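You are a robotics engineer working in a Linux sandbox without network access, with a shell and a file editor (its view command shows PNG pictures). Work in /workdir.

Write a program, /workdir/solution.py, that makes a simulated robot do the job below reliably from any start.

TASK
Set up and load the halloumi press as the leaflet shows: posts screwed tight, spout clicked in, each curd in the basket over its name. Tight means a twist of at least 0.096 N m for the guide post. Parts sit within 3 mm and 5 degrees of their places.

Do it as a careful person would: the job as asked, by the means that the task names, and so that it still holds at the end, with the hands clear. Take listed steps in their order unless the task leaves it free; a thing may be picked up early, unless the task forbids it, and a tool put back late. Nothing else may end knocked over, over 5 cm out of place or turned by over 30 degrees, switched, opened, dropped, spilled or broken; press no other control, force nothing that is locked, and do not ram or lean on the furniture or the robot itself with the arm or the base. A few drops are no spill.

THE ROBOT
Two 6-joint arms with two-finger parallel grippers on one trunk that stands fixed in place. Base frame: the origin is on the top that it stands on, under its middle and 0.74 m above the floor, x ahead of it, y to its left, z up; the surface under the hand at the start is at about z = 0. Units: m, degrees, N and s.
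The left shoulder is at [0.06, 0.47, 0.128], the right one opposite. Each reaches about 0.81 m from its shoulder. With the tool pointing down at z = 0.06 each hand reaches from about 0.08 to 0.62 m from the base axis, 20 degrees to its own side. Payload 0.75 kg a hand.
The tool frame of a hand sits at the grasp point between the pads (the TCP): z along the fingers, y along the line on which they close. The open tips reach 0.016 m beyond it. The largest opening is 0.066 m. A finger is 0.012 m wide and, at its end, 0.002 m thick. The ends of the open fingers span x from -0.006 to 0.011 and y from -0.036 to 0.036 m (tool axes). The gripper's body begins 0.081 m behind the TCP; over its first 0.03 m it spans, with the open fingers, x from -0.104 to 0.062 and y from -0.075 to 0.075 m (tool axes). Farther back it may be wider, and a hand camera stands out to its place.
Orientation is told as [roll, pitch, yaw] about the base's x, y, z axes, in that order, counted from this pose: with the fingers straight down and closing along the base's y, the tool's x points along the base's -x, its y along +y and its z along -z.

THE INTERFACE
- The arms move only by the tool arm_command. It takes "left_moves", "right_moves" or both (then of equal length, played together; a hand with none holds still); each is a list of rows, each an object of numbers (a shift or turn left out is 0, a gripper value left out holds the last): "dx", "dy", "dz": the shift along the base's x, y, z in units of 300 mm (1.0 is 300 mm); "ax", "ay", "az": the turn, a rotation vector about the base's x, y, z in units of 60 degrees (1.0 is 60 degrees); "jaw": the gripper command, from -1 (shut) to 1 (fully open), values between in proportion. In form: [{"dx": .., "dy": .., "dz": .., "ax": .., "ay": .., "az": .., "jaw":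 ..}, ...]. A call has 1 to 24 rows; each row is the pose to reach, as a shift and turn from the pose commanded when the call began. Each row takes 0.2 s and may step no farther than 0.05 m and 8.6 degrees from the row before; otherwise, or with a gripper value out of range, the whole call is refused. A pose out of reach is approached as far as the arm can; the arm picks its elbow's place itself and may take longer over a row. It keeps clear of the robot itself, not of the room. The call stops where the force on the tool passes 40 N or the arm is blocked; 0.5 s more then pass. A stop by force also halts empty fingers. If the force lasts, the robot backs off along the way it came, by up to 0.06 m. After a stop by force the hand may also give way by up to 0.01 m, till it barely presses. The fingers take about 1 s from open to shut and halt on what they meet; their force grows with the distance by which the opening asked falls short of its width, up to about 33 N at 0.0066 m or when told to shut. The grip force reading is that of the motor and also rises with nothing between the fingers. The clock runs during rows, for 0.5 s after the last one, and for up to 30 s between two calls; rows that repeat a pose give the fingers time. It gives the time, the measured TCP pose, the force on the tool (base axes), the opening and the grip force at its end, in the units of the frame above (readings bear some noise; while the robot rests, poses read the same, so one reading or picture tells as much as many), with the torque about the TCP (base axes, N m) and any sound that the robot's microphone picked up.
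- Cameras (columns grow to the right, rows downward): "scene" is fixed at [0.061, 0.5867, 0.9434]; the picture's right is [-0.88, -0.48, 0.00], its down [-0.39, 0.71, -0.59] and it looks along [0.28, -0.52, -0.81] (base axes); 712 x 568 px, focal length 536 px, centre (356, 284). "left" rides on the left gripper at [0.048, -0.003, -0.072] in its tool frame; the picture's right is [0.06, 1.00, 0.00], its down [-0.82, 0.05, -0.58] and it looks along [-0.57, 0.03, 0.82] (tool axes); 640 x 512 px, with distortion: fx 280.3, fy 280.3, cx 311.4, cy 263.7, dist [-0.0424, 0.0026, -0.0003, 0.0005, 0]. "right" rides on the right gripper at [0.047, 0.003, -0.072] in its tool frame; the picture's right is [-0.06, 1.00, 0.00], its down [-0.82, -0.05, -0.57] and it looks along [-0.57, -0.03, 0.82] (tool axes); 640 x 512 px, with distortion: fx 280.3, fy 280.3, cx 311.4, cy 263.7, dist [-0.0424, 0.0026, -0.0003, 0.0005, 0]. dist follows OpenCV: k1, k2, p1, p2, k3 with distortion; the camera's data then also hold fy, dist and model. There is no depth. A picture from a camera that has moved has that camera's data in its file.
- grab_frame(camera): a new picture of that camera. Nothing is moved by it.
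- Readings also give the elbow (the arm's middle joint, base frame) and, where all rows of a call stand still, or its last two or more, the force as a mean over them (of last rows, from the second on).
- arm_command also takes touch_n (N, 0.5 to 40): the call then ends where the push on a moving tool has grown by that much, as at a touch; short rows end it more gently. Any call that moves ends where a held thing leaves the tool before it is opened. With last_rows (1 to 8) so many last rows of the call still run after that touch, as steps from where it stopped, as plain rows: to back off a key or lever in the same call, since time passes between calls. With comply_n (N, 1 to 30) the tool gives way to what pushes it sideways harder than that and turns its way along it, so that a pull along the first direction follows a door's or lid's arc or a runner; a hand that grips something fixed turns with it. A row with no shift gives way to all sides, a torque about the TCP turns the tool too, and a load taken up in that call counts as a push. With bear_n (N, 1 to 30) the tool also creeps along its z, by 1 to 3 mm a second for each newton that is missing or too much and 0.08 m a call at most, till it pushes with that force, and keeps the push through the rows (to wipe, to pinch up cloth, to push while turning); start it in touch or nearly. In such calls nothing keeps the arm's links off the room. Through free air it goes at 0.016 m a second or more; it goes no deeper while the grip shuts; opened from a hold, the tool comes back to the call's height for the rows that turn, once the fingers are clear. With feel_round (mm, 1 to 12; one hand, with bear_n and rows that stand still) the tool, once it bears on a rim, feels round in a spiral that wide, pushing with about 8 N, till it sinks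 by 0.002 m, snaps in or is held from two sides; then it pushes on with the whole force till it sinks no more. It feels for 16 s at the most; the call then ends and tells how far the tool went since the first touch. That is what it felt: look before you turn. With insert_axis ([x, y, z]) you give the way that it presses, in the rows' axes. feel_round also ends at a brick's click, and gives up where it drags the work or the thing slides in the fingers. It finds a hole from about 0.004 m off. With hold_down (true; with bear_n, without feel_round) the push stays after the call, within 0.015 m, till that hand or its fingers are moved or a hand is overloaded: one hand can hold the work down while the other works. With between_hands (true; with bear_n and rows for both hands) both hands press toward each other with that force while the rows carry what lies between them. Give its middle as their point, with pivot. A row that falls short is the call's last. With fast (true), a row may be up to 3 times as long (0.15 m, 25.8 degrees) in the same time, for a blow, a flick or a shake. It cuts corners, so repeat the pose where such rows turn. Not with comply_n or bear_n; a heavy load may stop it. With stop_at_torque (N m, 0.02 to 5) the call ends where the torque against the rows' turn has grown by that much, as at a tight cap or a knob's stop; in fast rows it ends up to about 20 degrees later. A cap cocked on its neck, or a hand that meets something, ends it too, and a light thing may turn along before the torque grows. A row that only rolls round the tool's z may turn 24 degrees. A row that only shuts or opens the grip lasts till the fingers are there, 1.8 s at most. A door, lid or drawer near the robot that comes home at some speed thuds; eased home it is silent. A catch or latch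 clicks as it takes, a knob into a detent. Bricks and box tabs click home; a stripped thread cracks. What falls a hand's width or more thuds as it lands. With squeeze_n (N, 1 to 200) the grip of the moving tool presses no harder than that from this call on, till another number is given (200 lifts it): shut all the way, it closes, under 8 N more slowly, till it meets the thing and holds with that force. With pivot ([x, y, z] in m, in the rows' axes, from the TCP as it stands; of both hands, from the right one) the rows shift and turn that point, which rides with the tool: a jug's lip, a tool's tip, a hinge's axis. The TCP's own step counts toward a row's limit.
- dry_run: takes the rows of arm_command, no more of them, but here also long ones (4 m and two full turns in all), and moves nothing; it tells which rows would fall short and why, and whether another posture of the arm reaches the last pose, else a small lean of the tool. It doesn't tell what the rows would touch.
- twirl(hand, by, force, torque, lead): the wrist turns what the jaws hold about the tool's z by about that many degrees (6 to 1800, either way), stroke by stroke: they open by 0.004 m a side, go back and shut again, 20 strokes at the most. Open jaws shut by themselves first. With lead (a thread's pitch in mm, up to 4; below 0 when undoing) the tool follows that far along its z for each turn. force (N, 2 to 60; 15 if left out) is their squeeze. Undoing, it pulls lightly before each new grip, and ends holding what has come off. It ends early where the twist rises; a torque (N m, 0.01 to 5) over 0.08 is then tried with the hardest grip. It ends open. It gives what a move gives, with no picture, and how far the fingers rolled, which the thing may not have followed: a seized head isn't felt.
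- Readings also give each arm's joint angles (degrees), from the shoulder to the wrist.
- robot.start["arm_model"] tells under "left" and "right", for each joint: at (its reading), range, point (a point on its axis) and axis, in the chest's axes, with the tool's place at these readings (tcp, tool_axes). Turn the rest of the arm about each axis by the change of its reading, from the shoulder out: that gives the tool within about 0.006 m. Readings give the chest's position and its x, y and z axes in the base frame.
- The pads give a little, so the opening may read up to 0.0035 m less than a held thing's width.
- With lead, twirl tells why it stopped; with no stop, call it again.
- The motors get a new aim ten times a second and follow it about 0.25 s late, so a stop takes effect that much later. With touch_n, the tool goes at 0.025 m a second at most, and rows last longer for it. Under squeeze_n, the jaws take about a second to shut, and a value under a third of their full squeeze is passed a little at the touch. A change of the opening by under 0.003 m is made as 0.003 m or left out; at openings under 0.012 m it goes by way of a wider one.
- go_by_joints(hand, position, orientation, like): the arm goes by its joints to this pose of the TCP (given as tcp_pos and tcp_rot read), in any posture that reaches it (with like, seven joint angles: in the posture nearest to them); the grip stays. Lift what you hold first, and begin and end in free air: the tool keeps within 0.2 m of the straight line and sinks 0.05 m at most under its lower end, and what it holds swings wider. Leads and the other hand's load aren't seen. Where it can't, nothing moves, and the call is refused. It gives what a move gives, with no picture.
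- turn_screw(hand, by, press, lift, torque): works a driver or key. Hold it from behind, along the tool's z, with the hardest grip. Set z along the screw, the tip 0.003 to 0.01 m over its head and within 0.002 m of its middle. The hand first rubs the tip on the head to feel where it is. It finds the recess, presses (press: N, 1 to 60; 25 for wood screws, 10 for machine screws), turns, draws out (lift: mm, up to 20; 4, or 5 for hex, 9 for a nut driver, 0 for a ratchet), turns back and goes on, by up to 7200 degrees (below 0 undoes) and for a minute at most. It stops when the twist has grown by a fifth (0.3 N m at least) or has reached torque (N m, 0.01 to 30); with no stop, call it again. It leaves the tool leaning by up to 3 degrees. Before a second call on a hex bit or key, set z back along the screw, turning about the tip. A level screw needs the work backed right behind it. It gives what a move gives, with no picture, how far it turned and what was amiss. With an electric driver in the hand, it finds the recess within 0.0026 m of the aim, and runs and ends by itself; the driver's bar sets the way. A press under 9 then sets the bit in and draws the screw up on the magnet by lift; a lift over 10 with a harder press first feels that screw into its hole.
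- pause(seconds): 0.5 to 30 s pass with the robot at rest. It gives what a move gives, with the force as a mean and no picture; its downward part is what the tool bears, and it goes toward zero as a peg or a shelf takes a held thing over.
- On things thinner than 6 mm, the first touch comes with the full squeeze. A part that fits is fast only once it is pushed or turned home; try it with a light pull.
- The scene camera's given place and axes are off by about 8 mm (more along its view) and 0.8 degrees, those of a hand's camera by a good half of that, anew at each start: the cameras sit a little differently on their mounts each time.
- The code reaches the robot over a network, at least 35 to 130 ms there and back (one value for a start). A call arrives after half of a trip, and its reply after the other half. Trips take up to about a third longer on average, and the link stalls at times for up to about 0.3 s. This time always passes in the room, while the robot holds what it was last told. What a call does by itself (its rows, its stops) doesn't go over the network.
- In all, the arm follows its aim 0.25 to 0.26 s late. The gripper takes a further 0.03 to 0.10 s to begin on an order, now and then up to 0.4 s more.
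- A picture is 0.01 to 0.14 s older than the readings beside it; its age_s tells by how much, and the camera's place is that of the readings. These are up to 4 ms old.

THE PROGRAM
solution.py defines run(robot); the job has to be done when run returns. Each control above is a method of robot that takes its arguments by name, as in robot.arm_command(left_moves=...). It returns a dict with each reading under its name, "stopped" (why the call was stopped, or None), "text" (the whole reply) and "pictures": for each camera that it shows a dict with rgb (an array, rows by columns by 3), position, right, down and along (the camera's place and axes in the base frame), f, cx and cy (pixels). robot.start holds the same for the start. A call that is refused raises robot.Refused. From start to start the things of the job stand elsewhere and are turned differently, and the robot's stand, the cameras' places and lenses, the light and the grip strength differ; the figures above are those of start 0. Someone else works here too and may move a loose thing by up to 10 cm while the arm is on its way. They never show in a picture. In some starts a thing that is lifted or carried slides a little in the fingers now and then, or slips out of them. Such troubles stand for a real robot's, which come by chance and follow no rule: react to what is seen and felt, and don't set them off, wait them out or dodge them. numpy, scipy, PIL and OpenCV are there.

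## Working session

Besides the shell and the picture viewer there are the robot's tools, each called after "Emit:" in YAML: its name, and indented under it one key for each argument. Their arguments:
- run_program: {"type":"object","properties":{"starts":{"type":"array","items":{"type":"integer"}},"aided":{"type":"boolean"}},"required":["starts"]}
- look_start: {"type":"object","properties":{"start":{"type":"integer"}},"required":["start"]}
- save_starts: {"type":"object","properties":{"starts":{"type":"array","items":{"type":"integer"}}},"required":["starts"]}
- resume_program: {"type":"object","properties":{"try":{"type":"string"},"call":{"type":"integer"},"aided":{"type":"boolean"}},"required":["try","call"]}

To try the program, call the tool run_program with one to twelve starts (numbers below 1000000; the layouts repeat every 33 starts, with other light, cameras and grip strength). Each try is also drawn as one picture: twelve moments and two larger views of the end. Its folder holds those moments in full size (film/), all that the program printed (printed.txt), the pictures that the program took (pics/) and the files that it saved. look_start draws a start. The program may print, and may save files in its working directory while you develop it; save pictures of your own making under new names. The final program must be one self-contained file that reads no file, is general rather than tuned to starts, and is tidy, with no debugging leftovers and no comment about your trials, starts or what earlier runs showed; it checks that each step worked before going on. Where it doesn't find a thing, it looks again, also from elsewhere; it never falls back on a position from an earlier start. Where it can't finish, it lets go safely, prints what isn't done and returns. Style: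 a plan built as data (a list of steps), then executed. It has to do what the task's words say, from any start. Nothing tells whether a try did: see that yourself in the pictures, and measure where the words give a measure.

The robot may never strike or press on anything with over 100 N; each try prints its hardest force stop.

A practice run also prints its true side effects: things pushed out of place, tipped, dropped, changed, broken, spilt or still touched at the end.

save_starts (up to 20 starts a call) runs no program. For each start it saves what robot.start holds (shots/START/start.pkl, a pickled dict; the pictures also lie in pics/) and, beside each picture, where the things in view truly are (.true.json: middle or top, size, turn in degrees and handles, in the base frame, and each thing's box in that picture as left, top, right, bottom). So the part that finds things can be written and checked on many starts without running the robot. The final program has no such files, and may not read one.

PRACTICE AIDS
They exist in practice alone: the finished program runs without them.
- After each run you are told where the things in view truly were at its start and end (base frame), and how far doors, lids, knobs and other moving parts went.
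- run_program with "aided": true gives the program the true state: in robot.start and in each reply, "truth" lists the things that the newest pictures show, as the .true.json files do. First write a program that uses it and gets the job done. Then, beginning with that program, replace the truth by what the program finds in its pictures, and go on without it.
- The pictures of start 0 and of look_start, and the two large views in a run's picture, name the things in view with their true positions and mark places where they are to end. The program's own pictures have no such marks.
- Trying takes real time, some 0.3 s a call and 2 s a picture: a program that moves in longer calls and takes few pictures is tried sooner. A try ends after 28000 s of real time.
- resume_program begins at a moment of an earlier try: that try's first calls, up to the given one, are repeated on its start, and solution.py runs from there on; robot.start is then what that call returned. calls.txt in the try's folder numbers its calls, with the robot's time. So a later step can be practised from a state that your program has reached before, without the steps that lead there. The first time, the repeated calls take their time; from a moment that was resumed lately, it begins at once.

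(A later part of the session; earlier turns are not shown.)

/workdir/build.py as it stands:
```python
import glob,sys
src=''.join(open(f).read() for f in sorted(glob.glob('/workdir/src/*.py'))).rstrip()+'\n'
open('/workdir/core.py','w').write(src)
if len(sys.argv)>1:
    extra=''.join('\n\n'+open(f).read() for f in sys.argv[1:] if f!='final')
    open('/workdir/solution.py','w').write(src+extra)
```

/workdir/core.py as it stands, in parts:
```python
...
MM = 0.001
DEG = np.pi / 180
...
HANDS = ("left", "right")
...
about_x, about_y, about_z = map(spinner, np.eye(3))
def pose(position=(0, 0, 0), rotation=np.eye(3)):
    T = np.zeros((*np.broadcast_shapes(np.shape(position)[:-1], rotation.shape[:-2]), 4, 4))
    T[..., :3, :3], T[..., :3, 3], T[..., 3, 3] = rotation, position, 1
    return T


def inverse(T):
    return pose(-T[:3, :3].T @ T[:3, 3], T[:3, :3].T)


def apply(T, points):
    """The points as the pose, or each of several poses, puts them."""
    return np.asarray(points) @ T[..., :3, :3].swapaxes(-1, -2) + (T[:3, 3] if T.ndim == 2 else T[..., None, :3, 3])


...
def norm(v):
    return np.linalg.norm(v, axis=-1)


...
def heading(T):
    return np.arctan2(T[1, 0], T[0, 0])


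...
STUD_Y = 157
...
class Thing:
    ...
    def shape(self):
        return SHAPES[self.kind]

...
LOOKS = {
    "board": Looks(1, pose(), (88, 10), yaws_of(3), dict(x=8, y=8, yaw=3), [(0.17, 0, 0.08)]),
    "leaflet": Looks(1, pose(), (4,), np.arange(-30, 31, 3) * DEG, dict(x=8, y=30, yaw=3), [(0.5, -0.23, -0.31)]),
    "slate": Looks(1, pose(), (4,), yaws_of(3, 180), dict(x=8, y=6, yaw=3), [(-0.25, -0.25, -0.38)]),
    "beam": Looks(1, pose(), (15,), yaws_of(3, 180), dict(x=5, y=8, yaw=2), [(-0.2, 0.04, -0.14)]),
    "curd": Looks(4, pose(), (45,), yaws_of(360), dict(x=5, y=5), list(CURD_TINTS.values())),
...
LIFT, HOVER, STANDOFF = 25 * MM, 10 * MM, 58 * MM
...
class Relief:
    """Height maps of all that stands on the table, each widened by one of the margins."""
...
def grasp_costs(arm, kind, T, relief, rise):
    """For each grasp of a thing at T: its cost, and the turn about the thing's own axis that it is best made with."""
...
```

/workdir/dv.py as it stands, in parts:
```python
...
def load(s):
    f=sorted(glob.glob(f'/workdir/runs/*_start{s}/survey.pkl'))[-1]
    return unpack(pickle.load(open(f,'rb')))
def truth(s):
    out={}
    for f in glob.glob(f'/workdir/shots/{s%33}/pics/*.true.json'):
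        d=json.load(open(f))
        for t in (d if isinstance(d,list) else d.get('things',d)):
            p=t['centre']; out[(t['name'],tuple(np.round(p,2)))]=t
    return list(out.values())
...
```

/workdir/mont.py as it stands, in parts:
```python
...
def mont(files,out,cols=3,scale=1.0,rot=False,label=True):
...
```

```bash
cd /workdir && cat src/g_planning.py src/h_workshop.py
```

```text
# ------------------------------------------------------------------- planning

@dataclass
class Hold:
    """A point of a thing that the pads close on, so far from the fingertips, with the tool headed one of these ways."""
    point: tuple
    width: float
    depth: float
    yaws: tuple = (0,)
    cost: float = 0.0


@dataclass
class Handling:
    """Squeeze and weight are in newtons. The gates are the heights over its place, in millimetres, at which
    the thing has to be well aimed. It comes down at a slant along its own x, and looks alike in so many turns."""
    holds: list
    squeeze: float
    weight: float
    gates: tuple
    slack: float = 2.5
    slant: float = 0.0
    symmetry: int = 24


ANY_YAW = tuple(range(0, 360, 15))
HANDLING = {
    "post": Handling([Hold((0, 0, 55), 18, 7), Hold((0, 0, 100), 18, 12)], 200, 3.0, (14,)),
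    "cup": Handling([Hold((0, 0, 41), 50, 12)], 10, 0.6, (10,)),
    "spout": Handling([Hold((12, 0, 13), 23.6, 5, (0, 180))], 200, 0.2, (23, 8), 2.8, 0.12, 1),
    "basket": Handling([Hold((0, 0, 32), 56, 12)], 12, 0.2, (9,)),
    "curd": Handling([Hold((0, 0, 42), 48, 7)], 5, 0.7, (38, 6)),
    "follower": Handling([Hold((0, 0, 23), 17.5, 9)], 20, 0.15, (5,)),
    "beam": Handling([*[Hold((0, y, 12), 36, 7, (90, 270), abs(y) / 30) for y in (-40, -20, 0, 20, 40)],
                      *[Hold((0, y, 38), 12, 14, ANY_YAW, 3) for y in (-PEG_Y, PEG_Y)]], 200, 1.2, (53,), symmetry=2),
    "weight": Handling([Hold((0, 0, 22), 50, 12)], 200, 4.0, (44,)),
}
FINGERTIP = np.array([2.5, 0, 16.5]) * MM
LIFT, HOVER, STANDOFF = 25 * MM, 10 * MM, 58 * MM
EASY_LOW = np.array([-100, -70, 62, -70, 40, -135]) * DEG
EASY_HIGH = np.array([100, 55, 150, 70, 105, 135]) * DEG
MARGINS = (2, 5, 10, 18, 30)
FINGER_CROWDING = np.array([np.inf, 2, 0.8, 0.3, 0.1, 0])
BODY_CROWDING = np.array([np.inf, np.inf, 4, 1.2, 0.3, 0])
FOREARM = np.array([(0, 0, -45), (35, 0, -25), (-35, 0, -25), (0, 35, -25), (0, -35, -25)]) * MM
NO_CARGO = np.zeros((0, 3))
PARKED = (-15, 0.25, 0.3, 0, 0, 0)
COST_OF_A_LEG = 4


def stance(arm, inward, radius, height, tilt, sway, roll):
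    """Joint angles of a pose that is given round the arm's own base, alike for both arms."""
    side = SIDE[arm.hand]
    outward = about_z(-side * inward * DEG)
    axes = outward @ about_x(side * sway * DEG) @ tool_axes(0, tilt * DEG) @ about_z(side * roll * DEG)
    return backward(arm.shoulder, pose(arm.shoulder * [1, 1, 0] + outward @ [radius, 0, height], axes))


def strain(q):
    """0 for an easy posture, more toward the joints' limits, and endless beyond them."""
    share = np.maximum((EASY_LOW - q) / (EASY_LOW - JOINT_LOW), (q - EASY_HIGH) / (JOINT_HIGH - EASY_HIGH)).clip(0)
    return np.where(share < 1, 3 * share ** 2, np.inf).sum(-1)


def standoff(T):
    return shifted(T, STANDOFF * unit(UP - T[..., :3, 2]))


def hand_points(opening):
    """The skin of the fingers and that of the rest of the gripper, in the tool's axes."""
    fingers = np.vstack([shape.skin + [0, side * opening / 2, 0] for side, shape in FINGERS.items()])
    blade = fingers[:, 2] > -40 * MM
    return fingers[blade], np.vstack([fingers[~blade][::3], GRIPPER_BODY.skin])


class Relief:
    """Height maps of all that stands on the table, each widened by one of the margins."""
    CORNER, SIZE = np.array([-0.15, -1.0]), np.array([1050, 2000])

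    def __init__(self, things):
        skin = np.vstack([FIXTURES.skin, *[apply(thing.pose, thing.shape.skin) for thing in things]])
        heights = np.zeros(self.SIZE, np.int16)
        np.maximum.at(heights.reshape(-1), self.cells(skin), np.rint(skin[:, 2] / MM).astype(np.int16))
        heights[int((TABLE_TOP[1, 0] - self.CORNER[0]) / MM):] = 2000
        self.layers = []
        for margin, step in zip(MARGINS, np.diff([0, *MARGINS])):
            heights = cv2.dilate(heights, cv2.getStructuringElement(cv2.MORPH_ELLIPSE, (2 * step + 1,) * 2))
            self.layers.append(heights.reshape(-1) + margin // 2)

    def cells(self, points):
        x, y = [((points[..., i] - self.CORNER[i]) / MM).astype(int).clip(0, self.SIZE[i] - 1) for i in (0, 1)]
        return x * self.SIZE[1] + y

    def room(self, points):
        """How many of the margins each set of points keeps."""
        cells, heights = self.cells(points), points[..., 2] / MM
        row, column = np.nonzero(heights < self.layers[-1][cells])
        kept = sum(heights[row, column] >= layer[cells[row, column]] for layer in self.layers)
        room = np.full(len(points), len(MARGINS))
        np.minimum.at(room, row, kept)
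        return room

    def crowding(self, arm, q, opening, cargo=NO_CARGO):
        """The cost of how near each posture brings the arm and its cargo to anything."""
        T, joints, _ = forward(arm.shoulder, q)
        fingers, body = hand_points(opening)
        forearm = np.linspace(joints[:, 2], joints[:, 4], 12, axis=1)[:, :, None] + FOREARM
        body = np.concatenate([apply(T, body), forearm.reshape(len(q), -1, 3)], 1)
        return FINGER_CROWDING[self.room(apply(T, np.vstack([fingers, cargo])))] + BODY_CROWDING[self.room(body)]

    def add_crowding(self, costs, arm, q, opening):
        """Adds to the costs that are finite the crowding of their postures."""
        finite = np.flatnonzero(np.isfinite(costs))
        for batch in np.split(finite, range(100, len(finite), 100)) if len(finite) else ():
            costs[batch] += self.crowding(arm, q[batch], opening)


@dataclass
class Grasp:
    """The tool's pose in the thing's frame, and the point of the tool at which the pads touch."""
    tool: np.ndarray
    pinch: np.ndarray
    width: float
    cost: float = 0.0

    @property
    def opening(self):
        return min(self.width + 22 * MM, WIDEST)


@functools.cache
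def grasps_of(kind):
    """For each of the kind's holds, the grasps in which only the pads touch it."""
    skin, groups = cKDTree(SHAPES[kind].skin), []
    for hold in HANDLING[kind].holds:
        pinch, grasps = FINGERTIP - hold.depth * MM * UP, []
        for yaw, tilt in itertools.product(hold.yaws, range(-132, 133, 6) if kind == "post" else range(-32, 57, 8)):
            tool = pose(np.array(hold.point) * MM, tool_axes(yaw * DEG, tilt * DEG)) @ pose(-pinch)
            grasp = Grasp(tool, pinch, hold.width * MM, hold.cost)
            gaps = [skin.query(apply(tool, points), distance_upper_bound=0.01)[0].min()
                    for points in hand_points(grasp.opening)]
            if gaps[0] > 2 * MM and gaps[1] > 7 * MM:
                grasps.append(grasp)
        groups.append(grasps)
    return [grasps for grasps in groups if grasps]


def grasp_costs(arm, kind, T, relief, rise):
    """For each grasp of a thing at T: its cost, and the turn about the thing's own axis that it is best made with."""
    count, costs = HANDLING[kind].symmetry, []
    spins = pose(rotation=about_z(np.arange(count) * 2 * np.pi / count))
    for grasps in grasps_of(kind):
        tools = (T @ spins @ np.array([grasp.tool for grasp in grasps])[:, None]).reshape(-1, 4, 4)
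        q = backward(arm.shoulder, np.stack([tools, shifted(tools, rise * UP), standoff(tools)]))
        cost = strain(q).max(0) + (lean(-tools) / (40 * DEG)) ** 2 + (tools[:, 2, 1] / 0.2) ** 2 + grasps[0].cost / 2
        cost[np.ptp(q, axis=0).max(1) > 60 * DEG] = np.inf
        relief.add_crowding(cost, arm, q[0], grasps[0].opening)
        costs.append(cost.reshape(len(grasps), count))
    costs = np.vstack(costs)
    return costs.min(1), spins[costs.argmin(1)]


@dataclass
class Leg:
    """One carry: the arm takes the thing with this grasp and sets it down at the target."""
    arm: Arm
    grasp: Grasp
    target: np.ndarray
    final: bool
    cost: float


def free_spots(kind, relief, most=36):
    """Poses at which a thing may be set down on the way, with the most room round it."""
    rests = [pose(rotation=about_z(yaw)) @ LOOKS[kind].rest for yaw in yaws_of(45 if len(LOOKS[kind].yaws) > 1 else 360)]
    rests = [shifted(rest, -apply(rest, SHAPES[kind].centre) * [1, 1, 0]) for rest in rests] + [pose()] * (kind == "post")
    grid = np.stack(np.meshgrid(np.arange(0.06, 0.7, 0.015), np.arange(-0.5, 0.5, 0.015), [0.0]), -1).reshape(-1, 3)
    awkward = np.abs(grid[:, 1]) + 0.5 * np.abs(grid[:, 0] - 0.2)
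    spots = []
    for rest in rests:
        outline = apply(rest, SHAPES[kind].skin[::1 + len(SHAPES[kind].skin) // 200]) * [1, 1, 0]
        cost = BODY_CROWDING[relief.room(grid[:, None] + outline + 15 * MM * UP)] + 4 * awkward
        cost[relief.room(grid[:, None] + outline + 4 * MM * UP) < 2] = np.inf
        for _ in range(max(most // len(rests), 8)):
            if np.isfinite(cost.min()):
                spots.append(shifted(rest, grid[cost.argmin()]))
                cost[norm(grid - grid[cost.argmin()]) < 0.06] = np.inf
    return spots


def first_leg(arms, thing, goal, relief, spots=()):
    """The first carry of the cheapest way to the goal, straight or over some of the spots."""
    kind, poses = thing.kind, [goal, thing.pose, *spots]
    grasps = [(arm, grasp) for arm in arms for group in grasps_of(kind) for grasp in group]
    rises = [HANDLING[kind].gates[0] * MM + HOVER] + [LIFT] * (len(poses) - 1)
    costs, spins = zip(*[map(np.concatenate, zip(*[grasp_costs(arm, kind, T, relief, rise) for arm in arms]))
                         for T, rise in zip(poses, rises)])
    legs = np.array([cost + np.array(costs) for cost in costs])
    total, towards = sparse.csgraph.dijkstra(legs.min(2) + COST_OF_A_LEG, indices=0, return_predecessors=True)
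    if not np.isfinite(total[1]):
        return Leg(None, None, None, False, np.inf)
    stop = towards[1]
    best = legs[1, stop].argmin()
    arm, grasp = grasps[best]
    return Leg(arm, replace(grasp, tool=spins[1][best] @ grasp.tool),
               poses[stop] @ spins[stop][best] @ inverse(spins[1][best]), stop == 0, total[1])


def route(arm, goal, relief, cargo=NO_CARGO):
    """Stretches of joint angles that lead from the arm's posture to the goal, clear of everything."""
    stops, parked = [arm.q, goal], stance(arm, *PARKED)
    for q in stops[:2]:
        raised = shifted(arm.tool_at(q), np.outer([0.04, 0.09, 0.15, 0.23], UP))
        stops += [*backward(arm.shoulder, raised, min(q[2], 45 * DEG)), np.r_[q[0], parked[1:5], q[5]]]
    stops = stops[:2] + [np.clip(q, JOINT_LOW, JOINT_HIGH) for q in stops[2:]]
    lengths = np.abs((np.array(stops)[:, None] - stops) * [1, 1, 1, 0.5, 0.5, 0.3]).max(2)
    costs, paths = lengths + 0.15, {}
    while True:
        total, towards = sparse.csgraph.dijkstra(costs, indices=1, return_predecessors=True)
        if not np.isfinite(total[0]):
            raise Trouble(f"the {arm.hand} arm has no clear way")
        chain = [0]
        while chain[-1] != 1:
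            chain.append(towards[chain[-1]])
        links = list(zip(chain, chain[1:]))
        if all(link in paths for link in links):
            return [paths[link] for link in links]
        for a, b in set(links) - set(paths):
            paths[a, b] = np.linspace(stops[a], stops[b], 4 + int(lengths[a, b] / (1.2 * DEG)))
            paths[b, a] = paths[a, b][::-1]
            costs[a, b] = costs[b, a] = costs[a, b] + relief.crowding(arm, paths[a, b][1:-1], arm.opening, cargo).sum()


def viewpoints(arms, points, relief, count, distance, facing=UP):
    """Arms and postures from which the points are seen, from that side and in several directions."""
    rng, middle, options = np.random.default_rng(0), points.mean(0), []
    for arm in arms:
        yaw, tilt, roll, down, aside, reach = rng.uniform([-180, 0, -180, 2, -25, 0.8], [180, 70, 180, 20, 25, 1.4], (4000, 6)).T
        axes = tool_axes(yaw * DEG, tilt * DEG) @ about_z(roll * DEG)
        sight = axes @ about_y(-down * DEG) @ about_x(aside * DEG) @ UP
        eyes = middle - sight * distance * reach[:, None]
        q = backward(arm.shoulder, pose(eyes - axes @ arm.mount[:3, 3], axes))
        cost = strain(q) + 2 * reach + 0.5 / (-sight @ facing).clip(1e-3) ** 2 + (aside / 30) ** 2
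        best = cost.argsort()[:300]
        q, sight, eyes, cost = q[best], sight[best], eyes[best], cost[best]
        rays = points + (eyes[:, None] - points) * np.linspace(0.08, 1, 40)[:, None, None, None]
        cost += 10 * (rays[..., 2] / MM < relief.layers[0][relief.cells(rays)]).any(0).mean(1)
        relief.add_crowding(cost, arm, q, WIDEST)
        options += zip(cost, [arm] * len(q), q, sight)
    chosen = []
    for _ in range(count):
        def cost_of(option):
            return option[0] + sum(4 * max(0, 1 - norm(option[3] - other[3]) / 0.6) for other in chosen)
        chosen.append(min(options, key=cost_of))
    return sorted([(arm, q) for cost, arm, q, _ in chosen if np.isfinite(cost)], key=lambda option: option[0].hand)


# ------------------------------------------------------------------- handling

SURVEY = [(-15, 0.26, 0.28, -8, 0, 25), (-15, 0.40, 0.26, 8, -20, -20), (0, 0.47, 0.24, 10, 0, 0),
          (20, 0.46, 0.25, 8, 18, 25), (17, 0.37, 0.27, 0, 0, -60), (17, 0.24, 0.32, 0, 22, 0),
          (45, 0.25, 0.28, -12, 0, -25), (49, 0.38, 0.29, 12, -22, 15), (45, 0.52, 0.28, 24, 0, -15),
          (70, 0.47, 0.26, 10, 15, 0), (75, 0.38, 0.25, -5, 0, 60), (85, 0.27, 0.29, -5, -18, 0)]
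SCENERY = ("board", "leaflet", "slate")
DODGES = np.array([(0, 0, 0), (0, 0, 0), (0, 1, 0), (0, -1, 0), (1.5, 0, 0), (-1.5, 0, 0)]) * MM


class Workshop:
    """The two arms and what is known of the things on the table."""

    def __init__(self, robot):
        self.arms, self.things = [Arm(robot, hand) for hand in HANDS], []

    def all_of(self, kind):
        return [thing for thing in self.things if thing.kind == kind]

    def others(self, thing):
        return [other for other in self.things if other is not thing]

    @property
    def board(self):
        return self.all_of("board")[0]

    def survey(self):
        views = []
        for arm in self.arms:
            arm.follow(np.linspace(arm.q, stance(arm, *PARKED)))
        for arm in self.arms:
            for place in SURVEY:
                arm.follow(np.linspace(arm.q, stance(arm, *place)))
                views.append(arm.look())
            arm.follow(np.linspace(arm.q, stance(arm, *PARKED)))
        calibrate(self.arms, views)
        for arm in self.arms:
            learn_table_tint(arm, [view for view in views if view.arm is arm])
        self.things = find_things(views, dict.fromkeys(SCENERY, 1), [])
        self.things += find_things(views, {kind: LOOKS[kind].count for kind in HANDLING}, self.things)

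    def travel(self, arm, goal, thing=None):
        """Parks the other arm and takes this one, with the thing that it holds, to these joint angles."""
        for other in self.arms:
            if other is not arm and np.abs(other.q - stance(other, *PARKED)).max() > 8 * DEG:
                for path in route(other, stance(other, *PARKED), Relief(self.things)):
                    other.follow(path)
        held = inverse(arm.tool) @ thing.pose if thing else None
        for path in route(arm, goal, Relief(self.others(thing)), apply(held, thing.shape.skin[::3]) if thing else NO_CARGO):
            arm.follow(path)
        if thing:
            thing.pose = arm.tool @ held

    def refit(self, thing, views, **play):
        """Fits the thing anew within that play. Tells how much of its outline the pictures bear out."""
        spread = spread_of(**play, pivot=thing.pose[:3, :3] @ thing.shape.centre)
        steps = [(5 if len(play) > 3 else 9) * (size > 0) for size in norm(spread.T)]
        T = search(thing.shape, thing.pose, views, lattice(spread, steps), self.others(thing))
        T, found = refine(thing.shape, T, views, spread / 2, self.others(thing), thing.pose)
        if found > 0.4:
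            thing.pose = T
        return found

    def fit_in_hand(self, arm, thing, grasp, view):
        """Finds how the thing lies in the fingers."""
        tool = arm.tool
        frame = dict(axes=tool[:3, :3], pivot=apply(tool, grasp.pinch) - thing.pose[:3, 3])
        T = search(thing.shape, thing.pose, [view], lattice(spread_of(x=4, z=4, pitch=10, **frame), (9, 1, 9, 1, 11, 1)))
        T, found = refine(thing.shape, T, [view], spread_of(2, 0.5, 2, 1, 4, 1, **frame), (), thing.pose)
        if found < 0.3:
            raise Trouble(f"the {thing.kind} isn't seen in the fingers")
        thing.pose = T

    def take(self, thing, leg):
        arm, grasp, handling = leg.arm, leg.grasp, HANDLING[thing.kind]
        arm.grip(grasp.opening)
        self.travel(arm, backward(arm.shoulder, standoff(thing.pose @ grasp.tool)))
        if self.refit(thing, [arm.look()], x=4, y=4, yaw=4 * (len(LOOKS[thing.kind].yaws) > 1)) < 0.4:
            raise Trouble(f"the {thing.kind} isn't where it was")
        T = thing.pose @ grasp.tool
        near = nudged(T, 0.42 * twist_between(T, standoff(T)))
        arm.glide(near, 0.5)
        arm.settle(near, grasp.pinch)
        arm.glide(shifted(T, 1.5 * MM * UP), 0.25)
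        arm.settle(T, grasp.pinch, MM)
        arm.grip(0, handling.squeeze)
        if not -5 * MM < arm.opening - grasp.width < 2 * MM:
            raise Trouble(f"the fingers didn't close on the {thing.kind}")
        held = inverse(arm.tool) @ thing.pose
        held[1, 3] -= apply(held @ grasp.tool, grasp.pinch)[1]
        arm.load = handling.weight
        arm.glide(shifted(arm.tool, LIFT * UP), 0.3)
        thing.pose = arm.tool @ held
        self.fit_in_hand(arm, thing, grasp, arm.look())

    def follow_board(self, view):
        """Corrects the board's pose, and that of all that is on it, by what this picture shows. Gives the shift."""
        board = self.board
        T, found = refine(board.shape, board.pose, [view], spread_of(0.3, 0.3, 0.2, yaw=0.08), self.others(board), board.pose)
        shift = T @ inverse(board.pose) if found > 0.3 else np.eye(4)
        for thing in self.things:
            if thing is board or thing.placed:
                thing.pose = shift @ thing.pose
        return shift

    def lower(self, arm, seat, way, foot, end):
        """Lowers the tool in small steps till it is so far above the seat, or is held up. Gives its height."""
        height = aim = -arm.miss(seat, foot)[2]
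        while height > end + 0.7 * MM:
            aim = max(aim - 4 * MM, end) if aim > end else aim - 2 * MM
            arm.inch(shifted(seat, aim * way), foot, free=False)
            before, height = height, -arm.miss(seat, foot)[2]
            if height - aim > (4.5 if before - height < 0.8 * MM else 8) * MM:
                break
        return height

    def bring(self, thing, leg):
        """Carries the thing to its target and lowers it there. Gives by how much it stays above."""
        arm, handling = leg.arm, HANDLING[thing.kind]
        gates = np.array(handling.gates if leg.final else [5]) * MM
        way = UP + handling.slant * leg.target[:3, 0]
        hover = shifted(leg.target, (gates[0] + HOVER) * way) @ inverse(thing.pose) @ arm.tool
        self.travel(arm, backward(arm.shoulder, hover), thing)
        view = arm.look()
        self.fit_in_hand(arm, thing, leg.grasp, view)
        if leg.final:
            leg.target = self.follow_board(view) @ leg.target
        held = inverse(arm.tool) @ thing.pose
        seat, foot = leg.target @ inverse(held), held[:3, 3]
        arm.glide(shifted(seat, gates[0] * way), 0.3)
        for gate, end in zip(gates, [*gates[1:], 0]):
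            for aside in DODGES:
                aim = shifted(seat, leg.target[:3, :3] @ aside)
                arm.settle(shifted(aim, gate * way), foot, 0.6 * MM)
                height = self.lower(arm, aim, way, foot, end)
                if height < end + handling.slack * MM:
                    break
                arm.glide(shifted(seat, gate * way), 0.2)
            else:
                raise Trouble(f"the {thing.kind} doesn't go down into its place")
        thing.pose = arm.tool @ held
        return height

    def let_go(self, arm, opening):
        arm.load = 0.0
        arm.send([arm.reading + arm.sag(arm.reading)] * 2)
        arm.grip(opening)
        arm.glide(standoff(arm.tool), 0.3)
```

```bash
cd /workdir && cat x_dev.py x_simple.py x_e1.py x_survey.py dv.py t_plan.py mont.py
```

```text
# ---- dev harness
import pickle, os, re, time, copy, traceback
np.set_printoptions(precision=1,suppress=True,linewidth=190)
START=int(re.search(r'start(\d+)',os.getcwd()).group(1)) if 'start' in os.getcwd() else -1
RUN=os.path.basename(os.getcwd())
S6=np.repeat([1e3,1/DEG],3)
class Counted:
    def __init__(s,robot,n=0): s.__dict__.update(r=robot,n=n,start=robot.start,Refused=robot.Refused)
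    def __getattr__(s,k):
        f=getattr(s.r,k)
        def g(*a,**kw):
            s.__dict__['n']+=1; return f(*a,**kw)
        return g
ROBOT=None
def say(*a): print('[%d]'%ROBOT.n,*a,flush=True)
def save(shop,label=''):
    os.makedirs('/workdir/state',exist_ok=True)
    d=dict(arms=[{k:v for k,v in a.__dict__.items() if k not in('robot','reply')} for a in shop.arms],things=[dict(t.__dict__) for t in shop.things],extra={k:v for k,v in shop.__dict__.items() if k not in('arms','things')})
    pickle.dump(d,open(f'/workdir/state/{RUN}_{ROBOT.n}.pkl','wb')); say('SAVED',label)
def restore(robot,run,n):
    global ROBOT
    ROBOT=Counted(robot,n); d=pickle.load(open(f'/workdir/state/{run}_{n}.pkl','rb'))
    shop=Workshop.__new__(Workshop); shop.arms=[]; shop.__dict__.update(d['extra'])
    for s in d['arms']:
        a=Arm.__new__(Arm); a.__dict__.update(s); a.robot=ROBOT; a.read(robot.start); shop.arms.append(a)
    shop.things=[Thing(**t) for t in d['things']]
    return shop
def fresh(robot):
    global ROBOT
    ROBOT=Counted(robot); return Workshop(ROBOT)
def overlay(v,items,name,others=()):
    P=[v.project(apply(T,s.points[v.outline(s,T,others)])) for s,T in items]
    A=np.vstack(P) if sum(map(len,P)) else np.array([[320,256.]])
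    half=int(np.clip(np.ptp(A,axis=0).max()/2+35,90,256)); c=(A.min(0)+A.max(0))/2
    x0=int(np.clip(c[0]-half,0,640-2*half)); y0=int(np.clip(c[1]-half,0,512-2*half)); scale=260/half
    im=cv2.resize(v.rgb[y0:y0+2*half,x0:x0+2*half,::-1],(520,520),interpolation=cv2.INTER_CUBIC)
    for p in P:
        for u in (p-[x0,y0]+.5)*scale-.5: cv2.circle(im,(int(round(u[0]*8)),int(round(u[1]*8))),5,(255,255,0),-1,cv2.LINE_AA,3)
    os.makedirs('ov',exist_ok=True); cv2.imwrite(f'ov/{name}.jpg',cv2.rotate(im,cv2.ROTATE_180))
QUIET=[True]
_refine=refine
def refine(shape,T,views,spread,others=(),prior=None,**k):
    U,found=_refine(shape,T,views,spread,others,prior,**k)
    if prior is not None:
        kind=[k for k,s in SHAPES.items() if s is shape][0]; caller=traceback.extract_stack()[-2].name
        d=twist_between(prior,U); A=views[0].tool[:3,:3] if caller=='fit_in_hand' else np.eye(3)
        say('   ',caller,kind,'found %.2f'%found,'moved',np.r_[(apply(U,shape.centre)-apply(prior,shape.centre))@A,d[3:]@A]*S6)
        overlay(views[-1],[(shape,U)],'%04d_%s_%s'%(ROBOT.n,kind,caller),others)
    return U,found
def state(a): return 'w %.1f f %.1f F %s M %s'%(a.opening*1e3,a.reply[a.hand+'_finger_force'],np.array(a.reply[a.hand+'_wrist_force']),a.reply[a.hand+'_moment'])
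_send=Arm.send
def send(a,c,**o):
    _send(a,c,**o); txt=a.reply['text']
    for line in txt.split('\n'):
        if line.strip() and not re.match('time:|(left|right)(_| joints allow)|chest ',line): say('   !!',line[:200])
Arm.send=send
_grip=Arm.grip
def grip(a,o,*s,**k):
    _grip(a,o,*s,**k)
    if o==0: say('    grip',state(a))
Arm.grip=grip
_settle=Arm.settle
def settle(a,T,tip=(0,0,0),*r,**k):
    m0=a.miss(T,tip); n=ROBOT.n; _settle(a,T,tip,*r,**k); say('    settle',m0[:3]*1e3,'->',a.miss(T,tip)*S6,'in',ROBOT.n-n)
Arm.settle=settle
_lower=Workshop.lower
def lower(s,a,T,way,foot,end):
    n=ROBOT.n; TRACE.clear(); g=_lower(s,a,T,way,foot,end); say('    lower to %.0f: %.1f'%(end*1e3,g*1e3),'lateral',np.array(TRACE)[:,:2].ravel()*1e3 if TRACE else '','z',np.array(TRACE)[:,2]*1e3 if TRACE else '','rot',a.miss(T,foot)[3:]/DEG,state(a)); return g
TRACE=[]; _inch=Arm.inch
def inch(a,T,tip=(0,0,0),free=True): _inch(a,T,tip,free); TRACE.append(a.miss(T,tip))
Arm.inch=inch
Workshop.lower=lower
def describe(t,leg): say(t.kind,t.flavour,t.centre*1e3,leg.arm.hand,'tilt %.0f/%.0f'%(lean(-t.pose@leg.grasp.tool)/DEG,lean(-leg.target@leg.grasp.tool)/DEG),'pinch',apply(leg.grasp.tool,leg.grasp.pinch)*1e3,'cost %.1f'%leg.cost,'->',leg.target[:3,3]*1e3,'final' if leg.final else '')
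def truth(a,*names):
    r=ROBOT.grab_frame(camera=a.hand); tr=r.get('truth',[])
    if isinstance(tr,dict): tr=tr.get('things',tr)
    for t in tr:
        if any(n in t['name'] for n in names): say('    TRUTH',{k:v for k,v in t.items() if k!='box'})
def simple(shop,kind,seat,yaw=0):
    goal=shop.board.pose@pose(np.array(seat)*MM,about_z(yaw))
    c=[t for t in shop.all_of(kind) if not t.placed]
    t=min(c,key=lambda t:(first_leg(shop.arms,t,goal,Relief(shop.others(t))).cost,abs(t.centre[1])))
    for n in range(3):
        rel=Relief(shop.others(t)); leg=first_leg(shop.arms,t,goal,rel)
        if leg.cost>12: leg=first_leg(shop.arms,t,goal,rel,free_spots(kind,rel))
        describe(t,leg)
        try: shop.take(t,leg)
        except Trouble as e:
            say('TROUBLE',e); shop.let_go(leg.arm,leg.grasp.opening); t.placed=True; return
        say('    lifted',state(leg.arm))
        gap=shop.bring(t,leg); say('    gap %.1f'%(gap*1e3))
        if kind=='spout' and leg.final:
            save(shop,'spout held')
            a=leg.arm; T=a.tool
            for F in (5,10,15,20,25):
                a.load=-F; a.drive(np.array([a.angles_for(T)]),False); say('    push',F,twist_between(T,a.tool)*S6,state(a),{k:v for k,v in a.reply.items() if not k.startswith(('left','right','chest','text','pic'))})
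        shop.let_go(leg.arm,leg.grasp.opening)
        t.pose=leg.target.copy()
        shop.refit(t,[leg.arm.look()],x=3,y=3,z=3,roll=4,pitch=4)
        save(shop)
        if leg.final: break
    t.placed=True
def run(robot):
    shop=restore(robot,'023_start0',195); a=shop.arms[1]
    t=max(shop.all_of('post'),key=lambda t:t.pose[2,3]); goal=shop.board.pose@pose(np.array((0,-STUD_Y,DECK))*MM)
    shop.refit(t,[a.look()],x=3,y=3)
    T=pose(t.pose[:3,3]+[0,0,.105],tool_axes(.6))@pose(-FINGERTIP*[0,0,1]+.012*UP)
    q=a.angles_for(T); T=T@pose(rotation=about_z(-60*DEG-q[5]))
    a.grip(.03); shop.travel(a,a.angles_for(standoff(T))); a.glide(T,.3); a.settle(T)
    for squeeze,lims in ((None,(.02,.04,.06,.1,.14)),(12,(.04,.07,.1,.14,.18)),(20,(.07,.1,.14,.18,.22,.26)),(200,(.1,.14,.18,.22,.26,.32,.4))):
        for lim in lims:
            if squeeze: a.grip(0,squeeze)
            c=a.command.copy(); r0=a.reading[5]; a.send([c+np.r_[0,0,0,0,0,3*DEG*i] for i in range(1,21)],stop_at_torque=lim)
            say('RES',squeeze,lim,'turned %.1f'%((a.reading[5]-r0)/DEG),'tau %.2f'%np.dot(a.reply['right_moment'],a.tool[:3,2]),bool(a.reply['stopped']))
            a.grip(.03); a.glide(T); a.settle(T)
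import pickle
LOG=[]
_send=Arm.send
def send(self,commands,**o):
    b=self.reading.copy(); c0=self.command.copy()
    _send(self,commands,**o)
    LOG.append(dict(h=self.hand,c0=c0,cmds=np.array(commands),before=b,after=self.reading.copy(),load=self.load,t=self.reply['time'],F=self.reply[self.hand+'_wrist_force'],stop=self.reply['stopped']))
Arm.send=send
SURVEY = [(-15, 0.26, 0.28, -8, 0, 25), (-15, 0.40, 0.26, 8, -20, -20), (0, 0.47, 0.24, 10, 0, 0),
          (20, 0.46, 0.25, 8, 18, 25), (17, 0.37, 0.27, 0, 0, -60), (17, 0.24, 0.32, 0, 22, 0),
          (45, 0.25, 0.28, -12, 0, -25), (49, 0.38, 0.29, 12, -22, 15), (45, 0.52, 0.28, 24, 0, -15),
          (70, 0.47, 0.26, 10, 15, 0), (75, 0.38, 0.25, -5, 0, 60), (85, 0.27, 0.29, -5, -18, 0)]
def stance(arm, inward, radius, height, tilt, sway, roll):
    side=SIDE[arm.hand]; a=-side*inward*DEG
    return backward(arm.shoulder, pose(arm.shoulder*[1,1,0]+[radius*np.cos(a),radius*np.sin(a),height], about_z(a)@turn([side*sway*DEG,0,0])@tool_axes(0,tilt*DEG)@about_z(side*roll*DEG)))
def dump(arms,views,name):
    import copy
    A={h:copy.copy(a) for h,a in arms.items()}
    for a in A.values(): a.robot=None; a.reply=None
    V=[]
    for v in views:
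        w=copy.copy(v); w.arm=A[v.arm.hand]; w.colour=None; w.rgb=cv2.imencode('.png',v.rgb)[1]; V.append({**w.__dict__,'arm':v.arm.hand})
    pickle.dump(dict(arms={h:a.__dict__ for h,a in A.items()},views=V),open(name,'wb'))
def run(robot):
    np.set_printoptions(precision=2,suppress=True,linewidth=170)
    arms={h:Arm(robot,h) for h in HANDS}; views=[]
    def go(a,q): a.follow(np.linspace(a.q,q,20))
    for a in arms.values(): go(a,stance(a,-15,.25,.3,0,0,0))
    for a in arms.values():
        for s in SURVEY:
            q=stance(a,*s); assert within_limits(q),(s,np.degrees(q))
            go(a,q); views.append(a.look())
        go(a,stance(a,-15,.25,.3,0,0,0))
    print('cal',calibrate(list(arms.values()),views))
    dump(arms,views,'survey.pkl')
    for a in arms.values():
        for s in [(45,.45,.2,10,0,0),(50,.62,.2,35,0,0),(30,.3,.15,0,0,0),(0,.66,.15,40,0,0)][:TESTS]:
            q=stance(a,*s); T=a.tool_at(q); go(a,stance(a,s[0],min(s[1],.55),.28,*s[3:])); go(a,q)
            e=lambda T: (twist_between(T,a.tool)*np.repeat([1e3,1/DEG],3))
            print(s,np.degrees(q),'\n  arr',e(T))
            for k in range(4): a.inch(T); print('  fix',e(T))
            for dz in (3,6,9):
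                U=shifted(T,-UP*dz*MM); a.inch(U); print('  inch',dz,e(U))
            U=shifted(T,-UP*30*MM); a.glide(U,0.15); print('  glide',e(U))
            go(a,stance(a,s[0],min(s[1],.55),.28,*s[3:]))
        go(a,stance(a,-15,.25,.3,0,0,0))
    pickle.dump(dict(log=LOG),open('log.pkl','wb'))
TESTS=0
import pickle, types, json, glob, time
from core import *
import core
np.set_printoptions(precision=2,suppress=True,linewidth=170)
def unpack(D):
    arms={}
    for h,d in D['arms'].items():
        a=Arm.__new__(Arm); a.__dict__.update(d); arms[h]=a
    views=[]
    for d in D['views']:
        v=View.__new__(View); v.__dict__.update(d); v.arm=arms[d['arm']]; v.rgb=cv2.imdecode(d['rgb'],1)
        v.colour=cv2.GaussianBlur(v.rgb.astype(np.float32),(0,0),0.6)@OPPONENT.T; v.locate(); views.append(v)
    return arms,views
def load(s):
    f=sorted(glob.glob(f'/workdir/runs/*_start{s}/survey.pkl'))[-1]
    return unpack(pickle.load(open(f,'rb')))
def truth(s):
    out={}
    for f in glob.glob(f'/workdir/shots/{s%33}/pics/*.true.json'):
        d=json.load(open(f))
        for t in (d if isinstance(d,list) else d.get('things',d)):
            p=t['centre']; out[(t['name'],tuple(np.round(p,2)))]=t
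    return list(out.values())
def overlay(v,items,scale=3,half=None,others=(),flip=True,centre=None):
    P=[v.project(apply(T,s.points[v.outline(s,T,others)])) for s,T in items]
    A=np.vstack(P) if sum(map(len,P)) else np.array([[320,256.]])
    if half is None: x0,y0,w,h=0,0,640,512
    else:
        c=(A.min(0)+A.max(0))/2 if centre is None else centre; x0=int(np.clip(c[0]-half,0,640-2*half)); y0=int(np.clip(c[1]-half,0,512-2*half)); w=h=2*half
    im=cv2.resize(v.rgb[y0:y0+h,x0:x0+w,::-1],None,fx=scale,fy=scale,interpolation=cv2.INTER_CUBIC)
    for p in P:
        for u in (p-[x0,y0]+.5)*scale-.5: cv2.circle(im,(int(round(u[0]*8)),int(round(u[1]*8))),7 if scale>1.4 else 3,(255,255,0),-1,cv2.LINE_AA,3)
    return cv2.rotate(im,cv2.ROTATE_180) if flip else im
from mont import mont
def state(run,n):
    d=pickle.load(open(f'/workdir/state/{run}_{n}.pkl','rb')); arms=[]
    for s in d['arms']:
        a=Arm.__new__(Arm); a.__dict__.update(s); arms.append(a)
    return arms,[Thing(**t) for t in d['things']]
def pic_view(arms,f,opening=0.066):
    j=json.load(open(f.replace('.png','.json'))); a=arms[0 if 'left' in f.split('/')[-1] else 1]
    j['rgb']=np.ascontiguousarray(cv2.imread(f)[:,:,::-1]); a.opening=opening
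    return View(a,j,camera_pose(j))
from dv import *
import sys
class FakeArm(Arm):
    def __init__(s,hand,like):
        s.__dict__.update(like.__dict__)
def goals(B):
    g=[]
    for y in (STUD_Y,-STUD_Y): g.append(('post',B@pose(np.array((0,y,DECK))*MM)))
    g.append(('cup',B@pose(np.array(CUP_SEAT)*MM)))
    g.append(('spout',B@pose(np.array(CRADLE_SEAT)*MM,about_z(np.pi))))
    for k,z in (('basket',DECK),('curd',DECK+3),('follower',DECK+47)):
        for y in RING_Y: g.append((k,B@pose(np.array((0,y,z))*MM)))
    g.append(('beam',B@pose((0,0,.163))))
    for y in (PEG_Y,-PEG_Y): g.append(('weight',B@pose((0,y*MM,.179))))
    return g
for st in map(int,sys.argv[1:]):
    A,V=load(st); del V; arms=list(A.values())
    things=[Thing(k,T) for k,T in pickle.load(open(f'v/things{st}.pkl','rb'))]
    B=[t for t in things if t.kind=='board'][0]
    if st==14: B.pose=B.pose@pose(rotation=about_z(np.pi))
    t0=time.time(); out=[]
    for kind,goal in goals(B.pose):
        cands=[t for t in things if t.kind==kind and not t.placed]
        if kind=='curd': cands=cands[:1]
        rel={t:Relief([o for o in things if o is not t]) for t in cands}
        legs={t:first_leg(arms,t,goal,rel[t]) for t in cands}
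        t=min(cands,key=lambda t:(legs[t].cost,abs(t.centre[1])))
        txt=kind[:4]+':'
        for n in range(4):
            leg=first_leg(arms,t,goal,rel[t])
            if leg.cost>3*COST_OF_A_LEG: leg=first_leg(arms,t,goal,rel[t],free_spots(kind,rel[t]))
            if leg.arm is None: txt+='FAIL'; t.pose=goal; break
            txt+='%s%d/%d(%.0f)'%(leg.arm.hand[0].upper(),lean(-t.pose@leg.grasp.tool)/DEG+.5,lean(-leg.target@leg.grasp.tool)/DEG+.5,leg.cost)
            if kind in('beam','post'): txt+='@%d'%(round((leg.grasp.tool@np.r_[leg.grasp.pinch,1])[1 if kind=='beam' else 2]*1e3))
            t.pose=leg.target
            if leg.final: break
            txt+='>[%.2f %.2f]>'%tuple(t.centre[:2])
        t.placed=True; out.append(txt)
    print(st,'board',B.pose[:2,3],'%.0fs'%(time.time()-t0),' '.join(out),flush=True)
import sys, cv2, numpy as np
def mont(files,out,cols=3,scale=1.0,rot=False,label=True):
    ims=[]
    for f in files:
        im=cv2.imread(f) if isinstance(f,str) else f
        if rot: im=cv2.rotate(im,cv2.ROTATE_180)
        if scale!=1: im=cv2.resize(im,None,fx=scale,fy=scale,interpolation=cv2.INTER_CUBIC if scale>1 else cv2.INTER_AREA)
        if label and isinstance(f,str):
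            cv2.putText(im,f.split('/')[-1][:-4],(4,16),0,0.55,(0,0,0),3); cv2.putText(im,f.split('/')[-1][:-4],(4,16),0,0.55,(255,255,0),1)
        ims.append(im)
    H=max(i.shape[0] for i in ims); W=max(i.shape[1] for i in ims)
    rows=(len(ims)+cols-1)//cols
    m=np.zeros((rows*H,min(cols,len(ims))*W,3),np.uint8)
    for k,i in enumerate(ims): m[k//cols*H:k//cols*H+i.shape[0],k%cols*W:k%cols*W+i.shape[1]]=i
    cv2.imwrite(out,m)
if __name__=='__main__':
    a=sys.argv
    mont(a[5:],a[1],int(a[2]),float(a[3]),a[4]=='1')
```

View /workdir/start0/pics/000_scene.png

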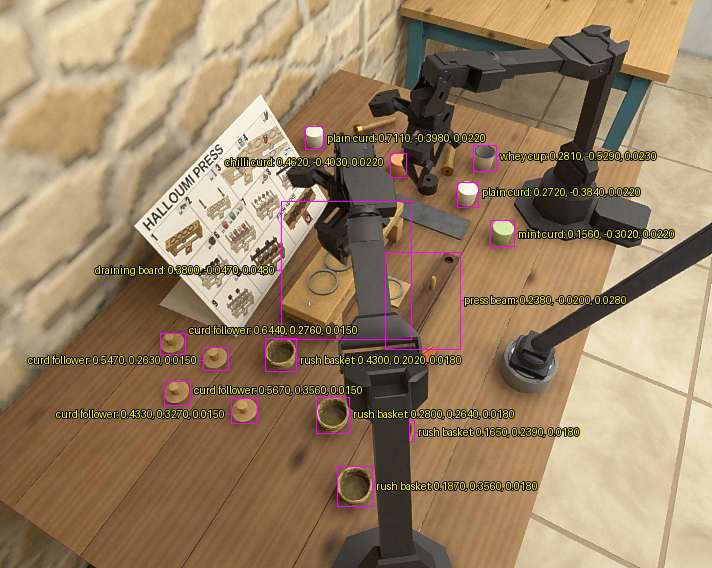

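```bash
cd /workdir && python3 build.py && cat > t_stud.py <<'E'
from dv import *
for s in range(33):
    T=[t for t in truth(s) if 'board' in t['name']]
    if not T: print(s,'none'); continue
    t=T[0]
    if s==0: print(t)
    yaw=t.get('turn',t.get('turn_deg',0)); c=np.array(t['centre'])
    import pickle
    st=pickle.load(open(f'shots/{s}/start.pkl','rb'))
    sh=[np.array(st['chest position'])+st['arm_model'][h]['point'][1] for h in HANDS]
    out=[]
    B=pose([c[0],c[1],0],about_z(yaw*DEG))@pose((0.04475,0,0))
    for y in (STUD_Y,-STUD_Y):
        p=apply(B,np.array([0,y,0])*MM); out.append(min(norm((p-x)[:2]) for x in sh))
    print(s,B[:2,3],yaw,np.array(out))
E
python3 t_stud.py
```

```text
{'name': 'draining board', 'centre': [0.38, -0.047, 0.048], 'size': [0.36, 0.199, 0.096], 'yaw': -90.0, 'tilt': 0, 'foot_top_z': [0.0, 0.096], 'box': [-8, 46, 382, 261]}
0 [ 0.42 -0.05] 0 [0.51 0.45]
1 [0.48 0.06] 0 [0.49 0.56]
2 [0.46 0.01] 0 [0.5  0.51]
3 [ 0.47 -0.09] 0 [0.58 0.47]
4 [0.49 0.06] 0 [0.5  0.57]
5 [0.45 0.01] 0 [0.49 0.5 ]
6 [0.46 0.06] 0 [0.48 0.55]
7 [0.44 0.06] 0 [0.46 0.53]
8 [0.49 0.  ] 0 [0.53 0.53]
9 [ 0.52 -0.05] 0 [0.58 0.53]
10 [ 0.47 -0.05] 0 [0.55 0.49]
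11 [0.47 0.15] 0 [0.44 0.62]
12 [ 0.47 -0.  ] 0 [0.52 0.52]
13 [0.5  0.06] 0 [0.51 0.58]
14 [ 0.47 -0.04] 0 [0.55 0.49]
15 [ 0.46 -0.05] 0 [0.54 0.48]
16 [ 0.45 -0.06] 0 [0.54 0.47]
17 [0.5  0.05] 0 [0.51 0.57]
18 [0.47 0.05] 0 [0.48 0.54]
19 [0.44 0.05] 0 [0.46 0.53]
20 [ 0.46 -0.05] 0 [0.54 0.48]
21 [ 0.5  -0.03] 0 [0.56 0.53]
22 [ 0.5  -0.05] 0 [0.57 0.51]
23 [ 0.38 -0.01] 0 [0.46 0.44]
24 [0.49 0.01] 0 [0.53 0.54]
25 [0.51 0.05] 0 [0.52 0.58]
26 [0.47 0.05] 0 [0.48 0.54]
27 [0.48 0.09] 0 [0.47 0.58]
28 [0.49 0.07] 0 [0.49 0.57]
29 [0.42 0.  ] 0 [0.47 0.47]
30 [0.48 0.05] 0 [0.5  0.56]
31 [0.47 0.  ] 0 [0.51 0.51]
32 [ 0.42 -0.04] 0 [0.51 0.46]
```

```bash
cd /workdir && sed -i '/st==14/d' t_plan.py && cat t_det.py && cat > t_fail.py <<'E'
from dv import *
import sys
for st,kind in ((7,'spout'),(11,'post'),(17,'post')):
    A,V=load(st); arms=list(A.values())
    things=[Thing(k,T) for k,T in pickle.load(open(f'v/things{st}.pkl','rb'))]
    img=np.full((560,800,3),255,np.uint8)
    for t in things:
        P=apply(t.pose,t.shape.skin)
        for p in P[np.argsort(P[:,2])][::2]:
            c=int(np.clip(200-p[2]*1200,0,200)); u,v=int(400-p[1]*600),int(520-p[0]*600)
            if 0<=u<800 and 0<=v<560: img[v,u]=(0,0,255) if t.kind==kind else (c,c,c)
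    for a in arms: cv2.circle(img,(int(400-a.shoulder[1]*600),int(520-a.shoulder[0]*600)),40,(255,0,0))
    cv2.imwrite(f'v/map{st}.png',img)
    for t in things:
        if t.kind==kind:
            rel=Relief([o for o in things if o is not t])
            print(st,kind,t.centre,np.degrees(heading(t.pose@inverse(LOOKS[kind].rest))),[np.sort(grasp_costs(a,kind,t.pose,rel,LIFT)[0])[:3] for a in arms])
mont([f'v/map{s}.png' for s in (7,11,17)],'v/m.png',2,0.9)
E
python3 t_fail.py
```

```text
from dv import *
import sys
K={'draining board':'board','whey cup':'cup','rush basket':'basket','plain curd':'curd','mint curd':'curd','chilli curd':'curd','curd follower':'follower','press beam':'beam','press weight':'weight','whey spout':'spout','guide post':'post'}
FITS=[]; _f=core.fit_on_table
def fit(*a,**k):
    r=_f(*a,**k); FITS.append(r); return r
core.fit_on_table=fit
for st in map(int,sys.argv[1:]):
    A,V=load(st); TR=truth(st); t0=time.time(); FITS.clear()
    for a in A.values(): a.table_tint=np.zeros(3,np.float32); learn_table_tint(a,[v for v in V if v.arm is a])
    known=find_things(V,dict(board=1,leaflet=1,slate=1),[])
    known+=find_things(V,{k:L.count for k,L in LOOKS.items() if k not in('board','leaflet','slate')},known)
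    M=dict(FITS)
    miss=[x['name'] for x in TR if min([norm(np.array(x['centre'])[:2]-t.centre[:2]) for t in known if t.kind==K[x['name']]]+[1])>.016]
    rej=[(t.kind,m) for t,m in FITS if t not in known and (t.kind=='board' or not any(overlaps(t,o) for o in known))]
    print(st,'%.0fs'%(time.time()-t0),'MISS' if miss else '',*miss,' '.join('%s %d %.2f/%.2f'%(k[:4],sum(t.kind==k for t in known),min([M[t] for t in known if t.kind==k]+[9]),max([m for kk,m in rej if kk==k]+[0])) for k in LOOKS),'yaw %.0f'%np.degrees(heading(known[[t.kind for t in known].index('board')].pose)),'curds',*['%.0f/%.0f'%(t.pose[2,3]*1e3,lean(t.pose)/DEG) for t in known if t.kind=='curd'],flush=True)
    pickle.dump([(t.kind,t.pose) for t in known],open(f'v/things{st}.pkl','wb'))
7 spout [0.43 0.29 0.01] -4.251906438179724 [array([inf, inf, inf]), array([inf, inf, inf])]
11 post [ 0.44 -0.24  0.01] 150.1910806785984 [array([inf, inf, inf]), array([0.3 , 0.31, 0.34])]
11 post [0.57 0.03 0.01] -97.6997254832534 [array([inf, inf, inf]), array([inf, inf, inf])]
17 post [ 0.61 -0.42  0.01] 163.14593137349445 [array([inf, inf, inf]), array([0.86, 0.95, 0.96])]
17 post [ 0.66 -0.22  0.01] 137.47180865073577 [array([inf, inf, inf]), array([inf, inf, inf])]
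```

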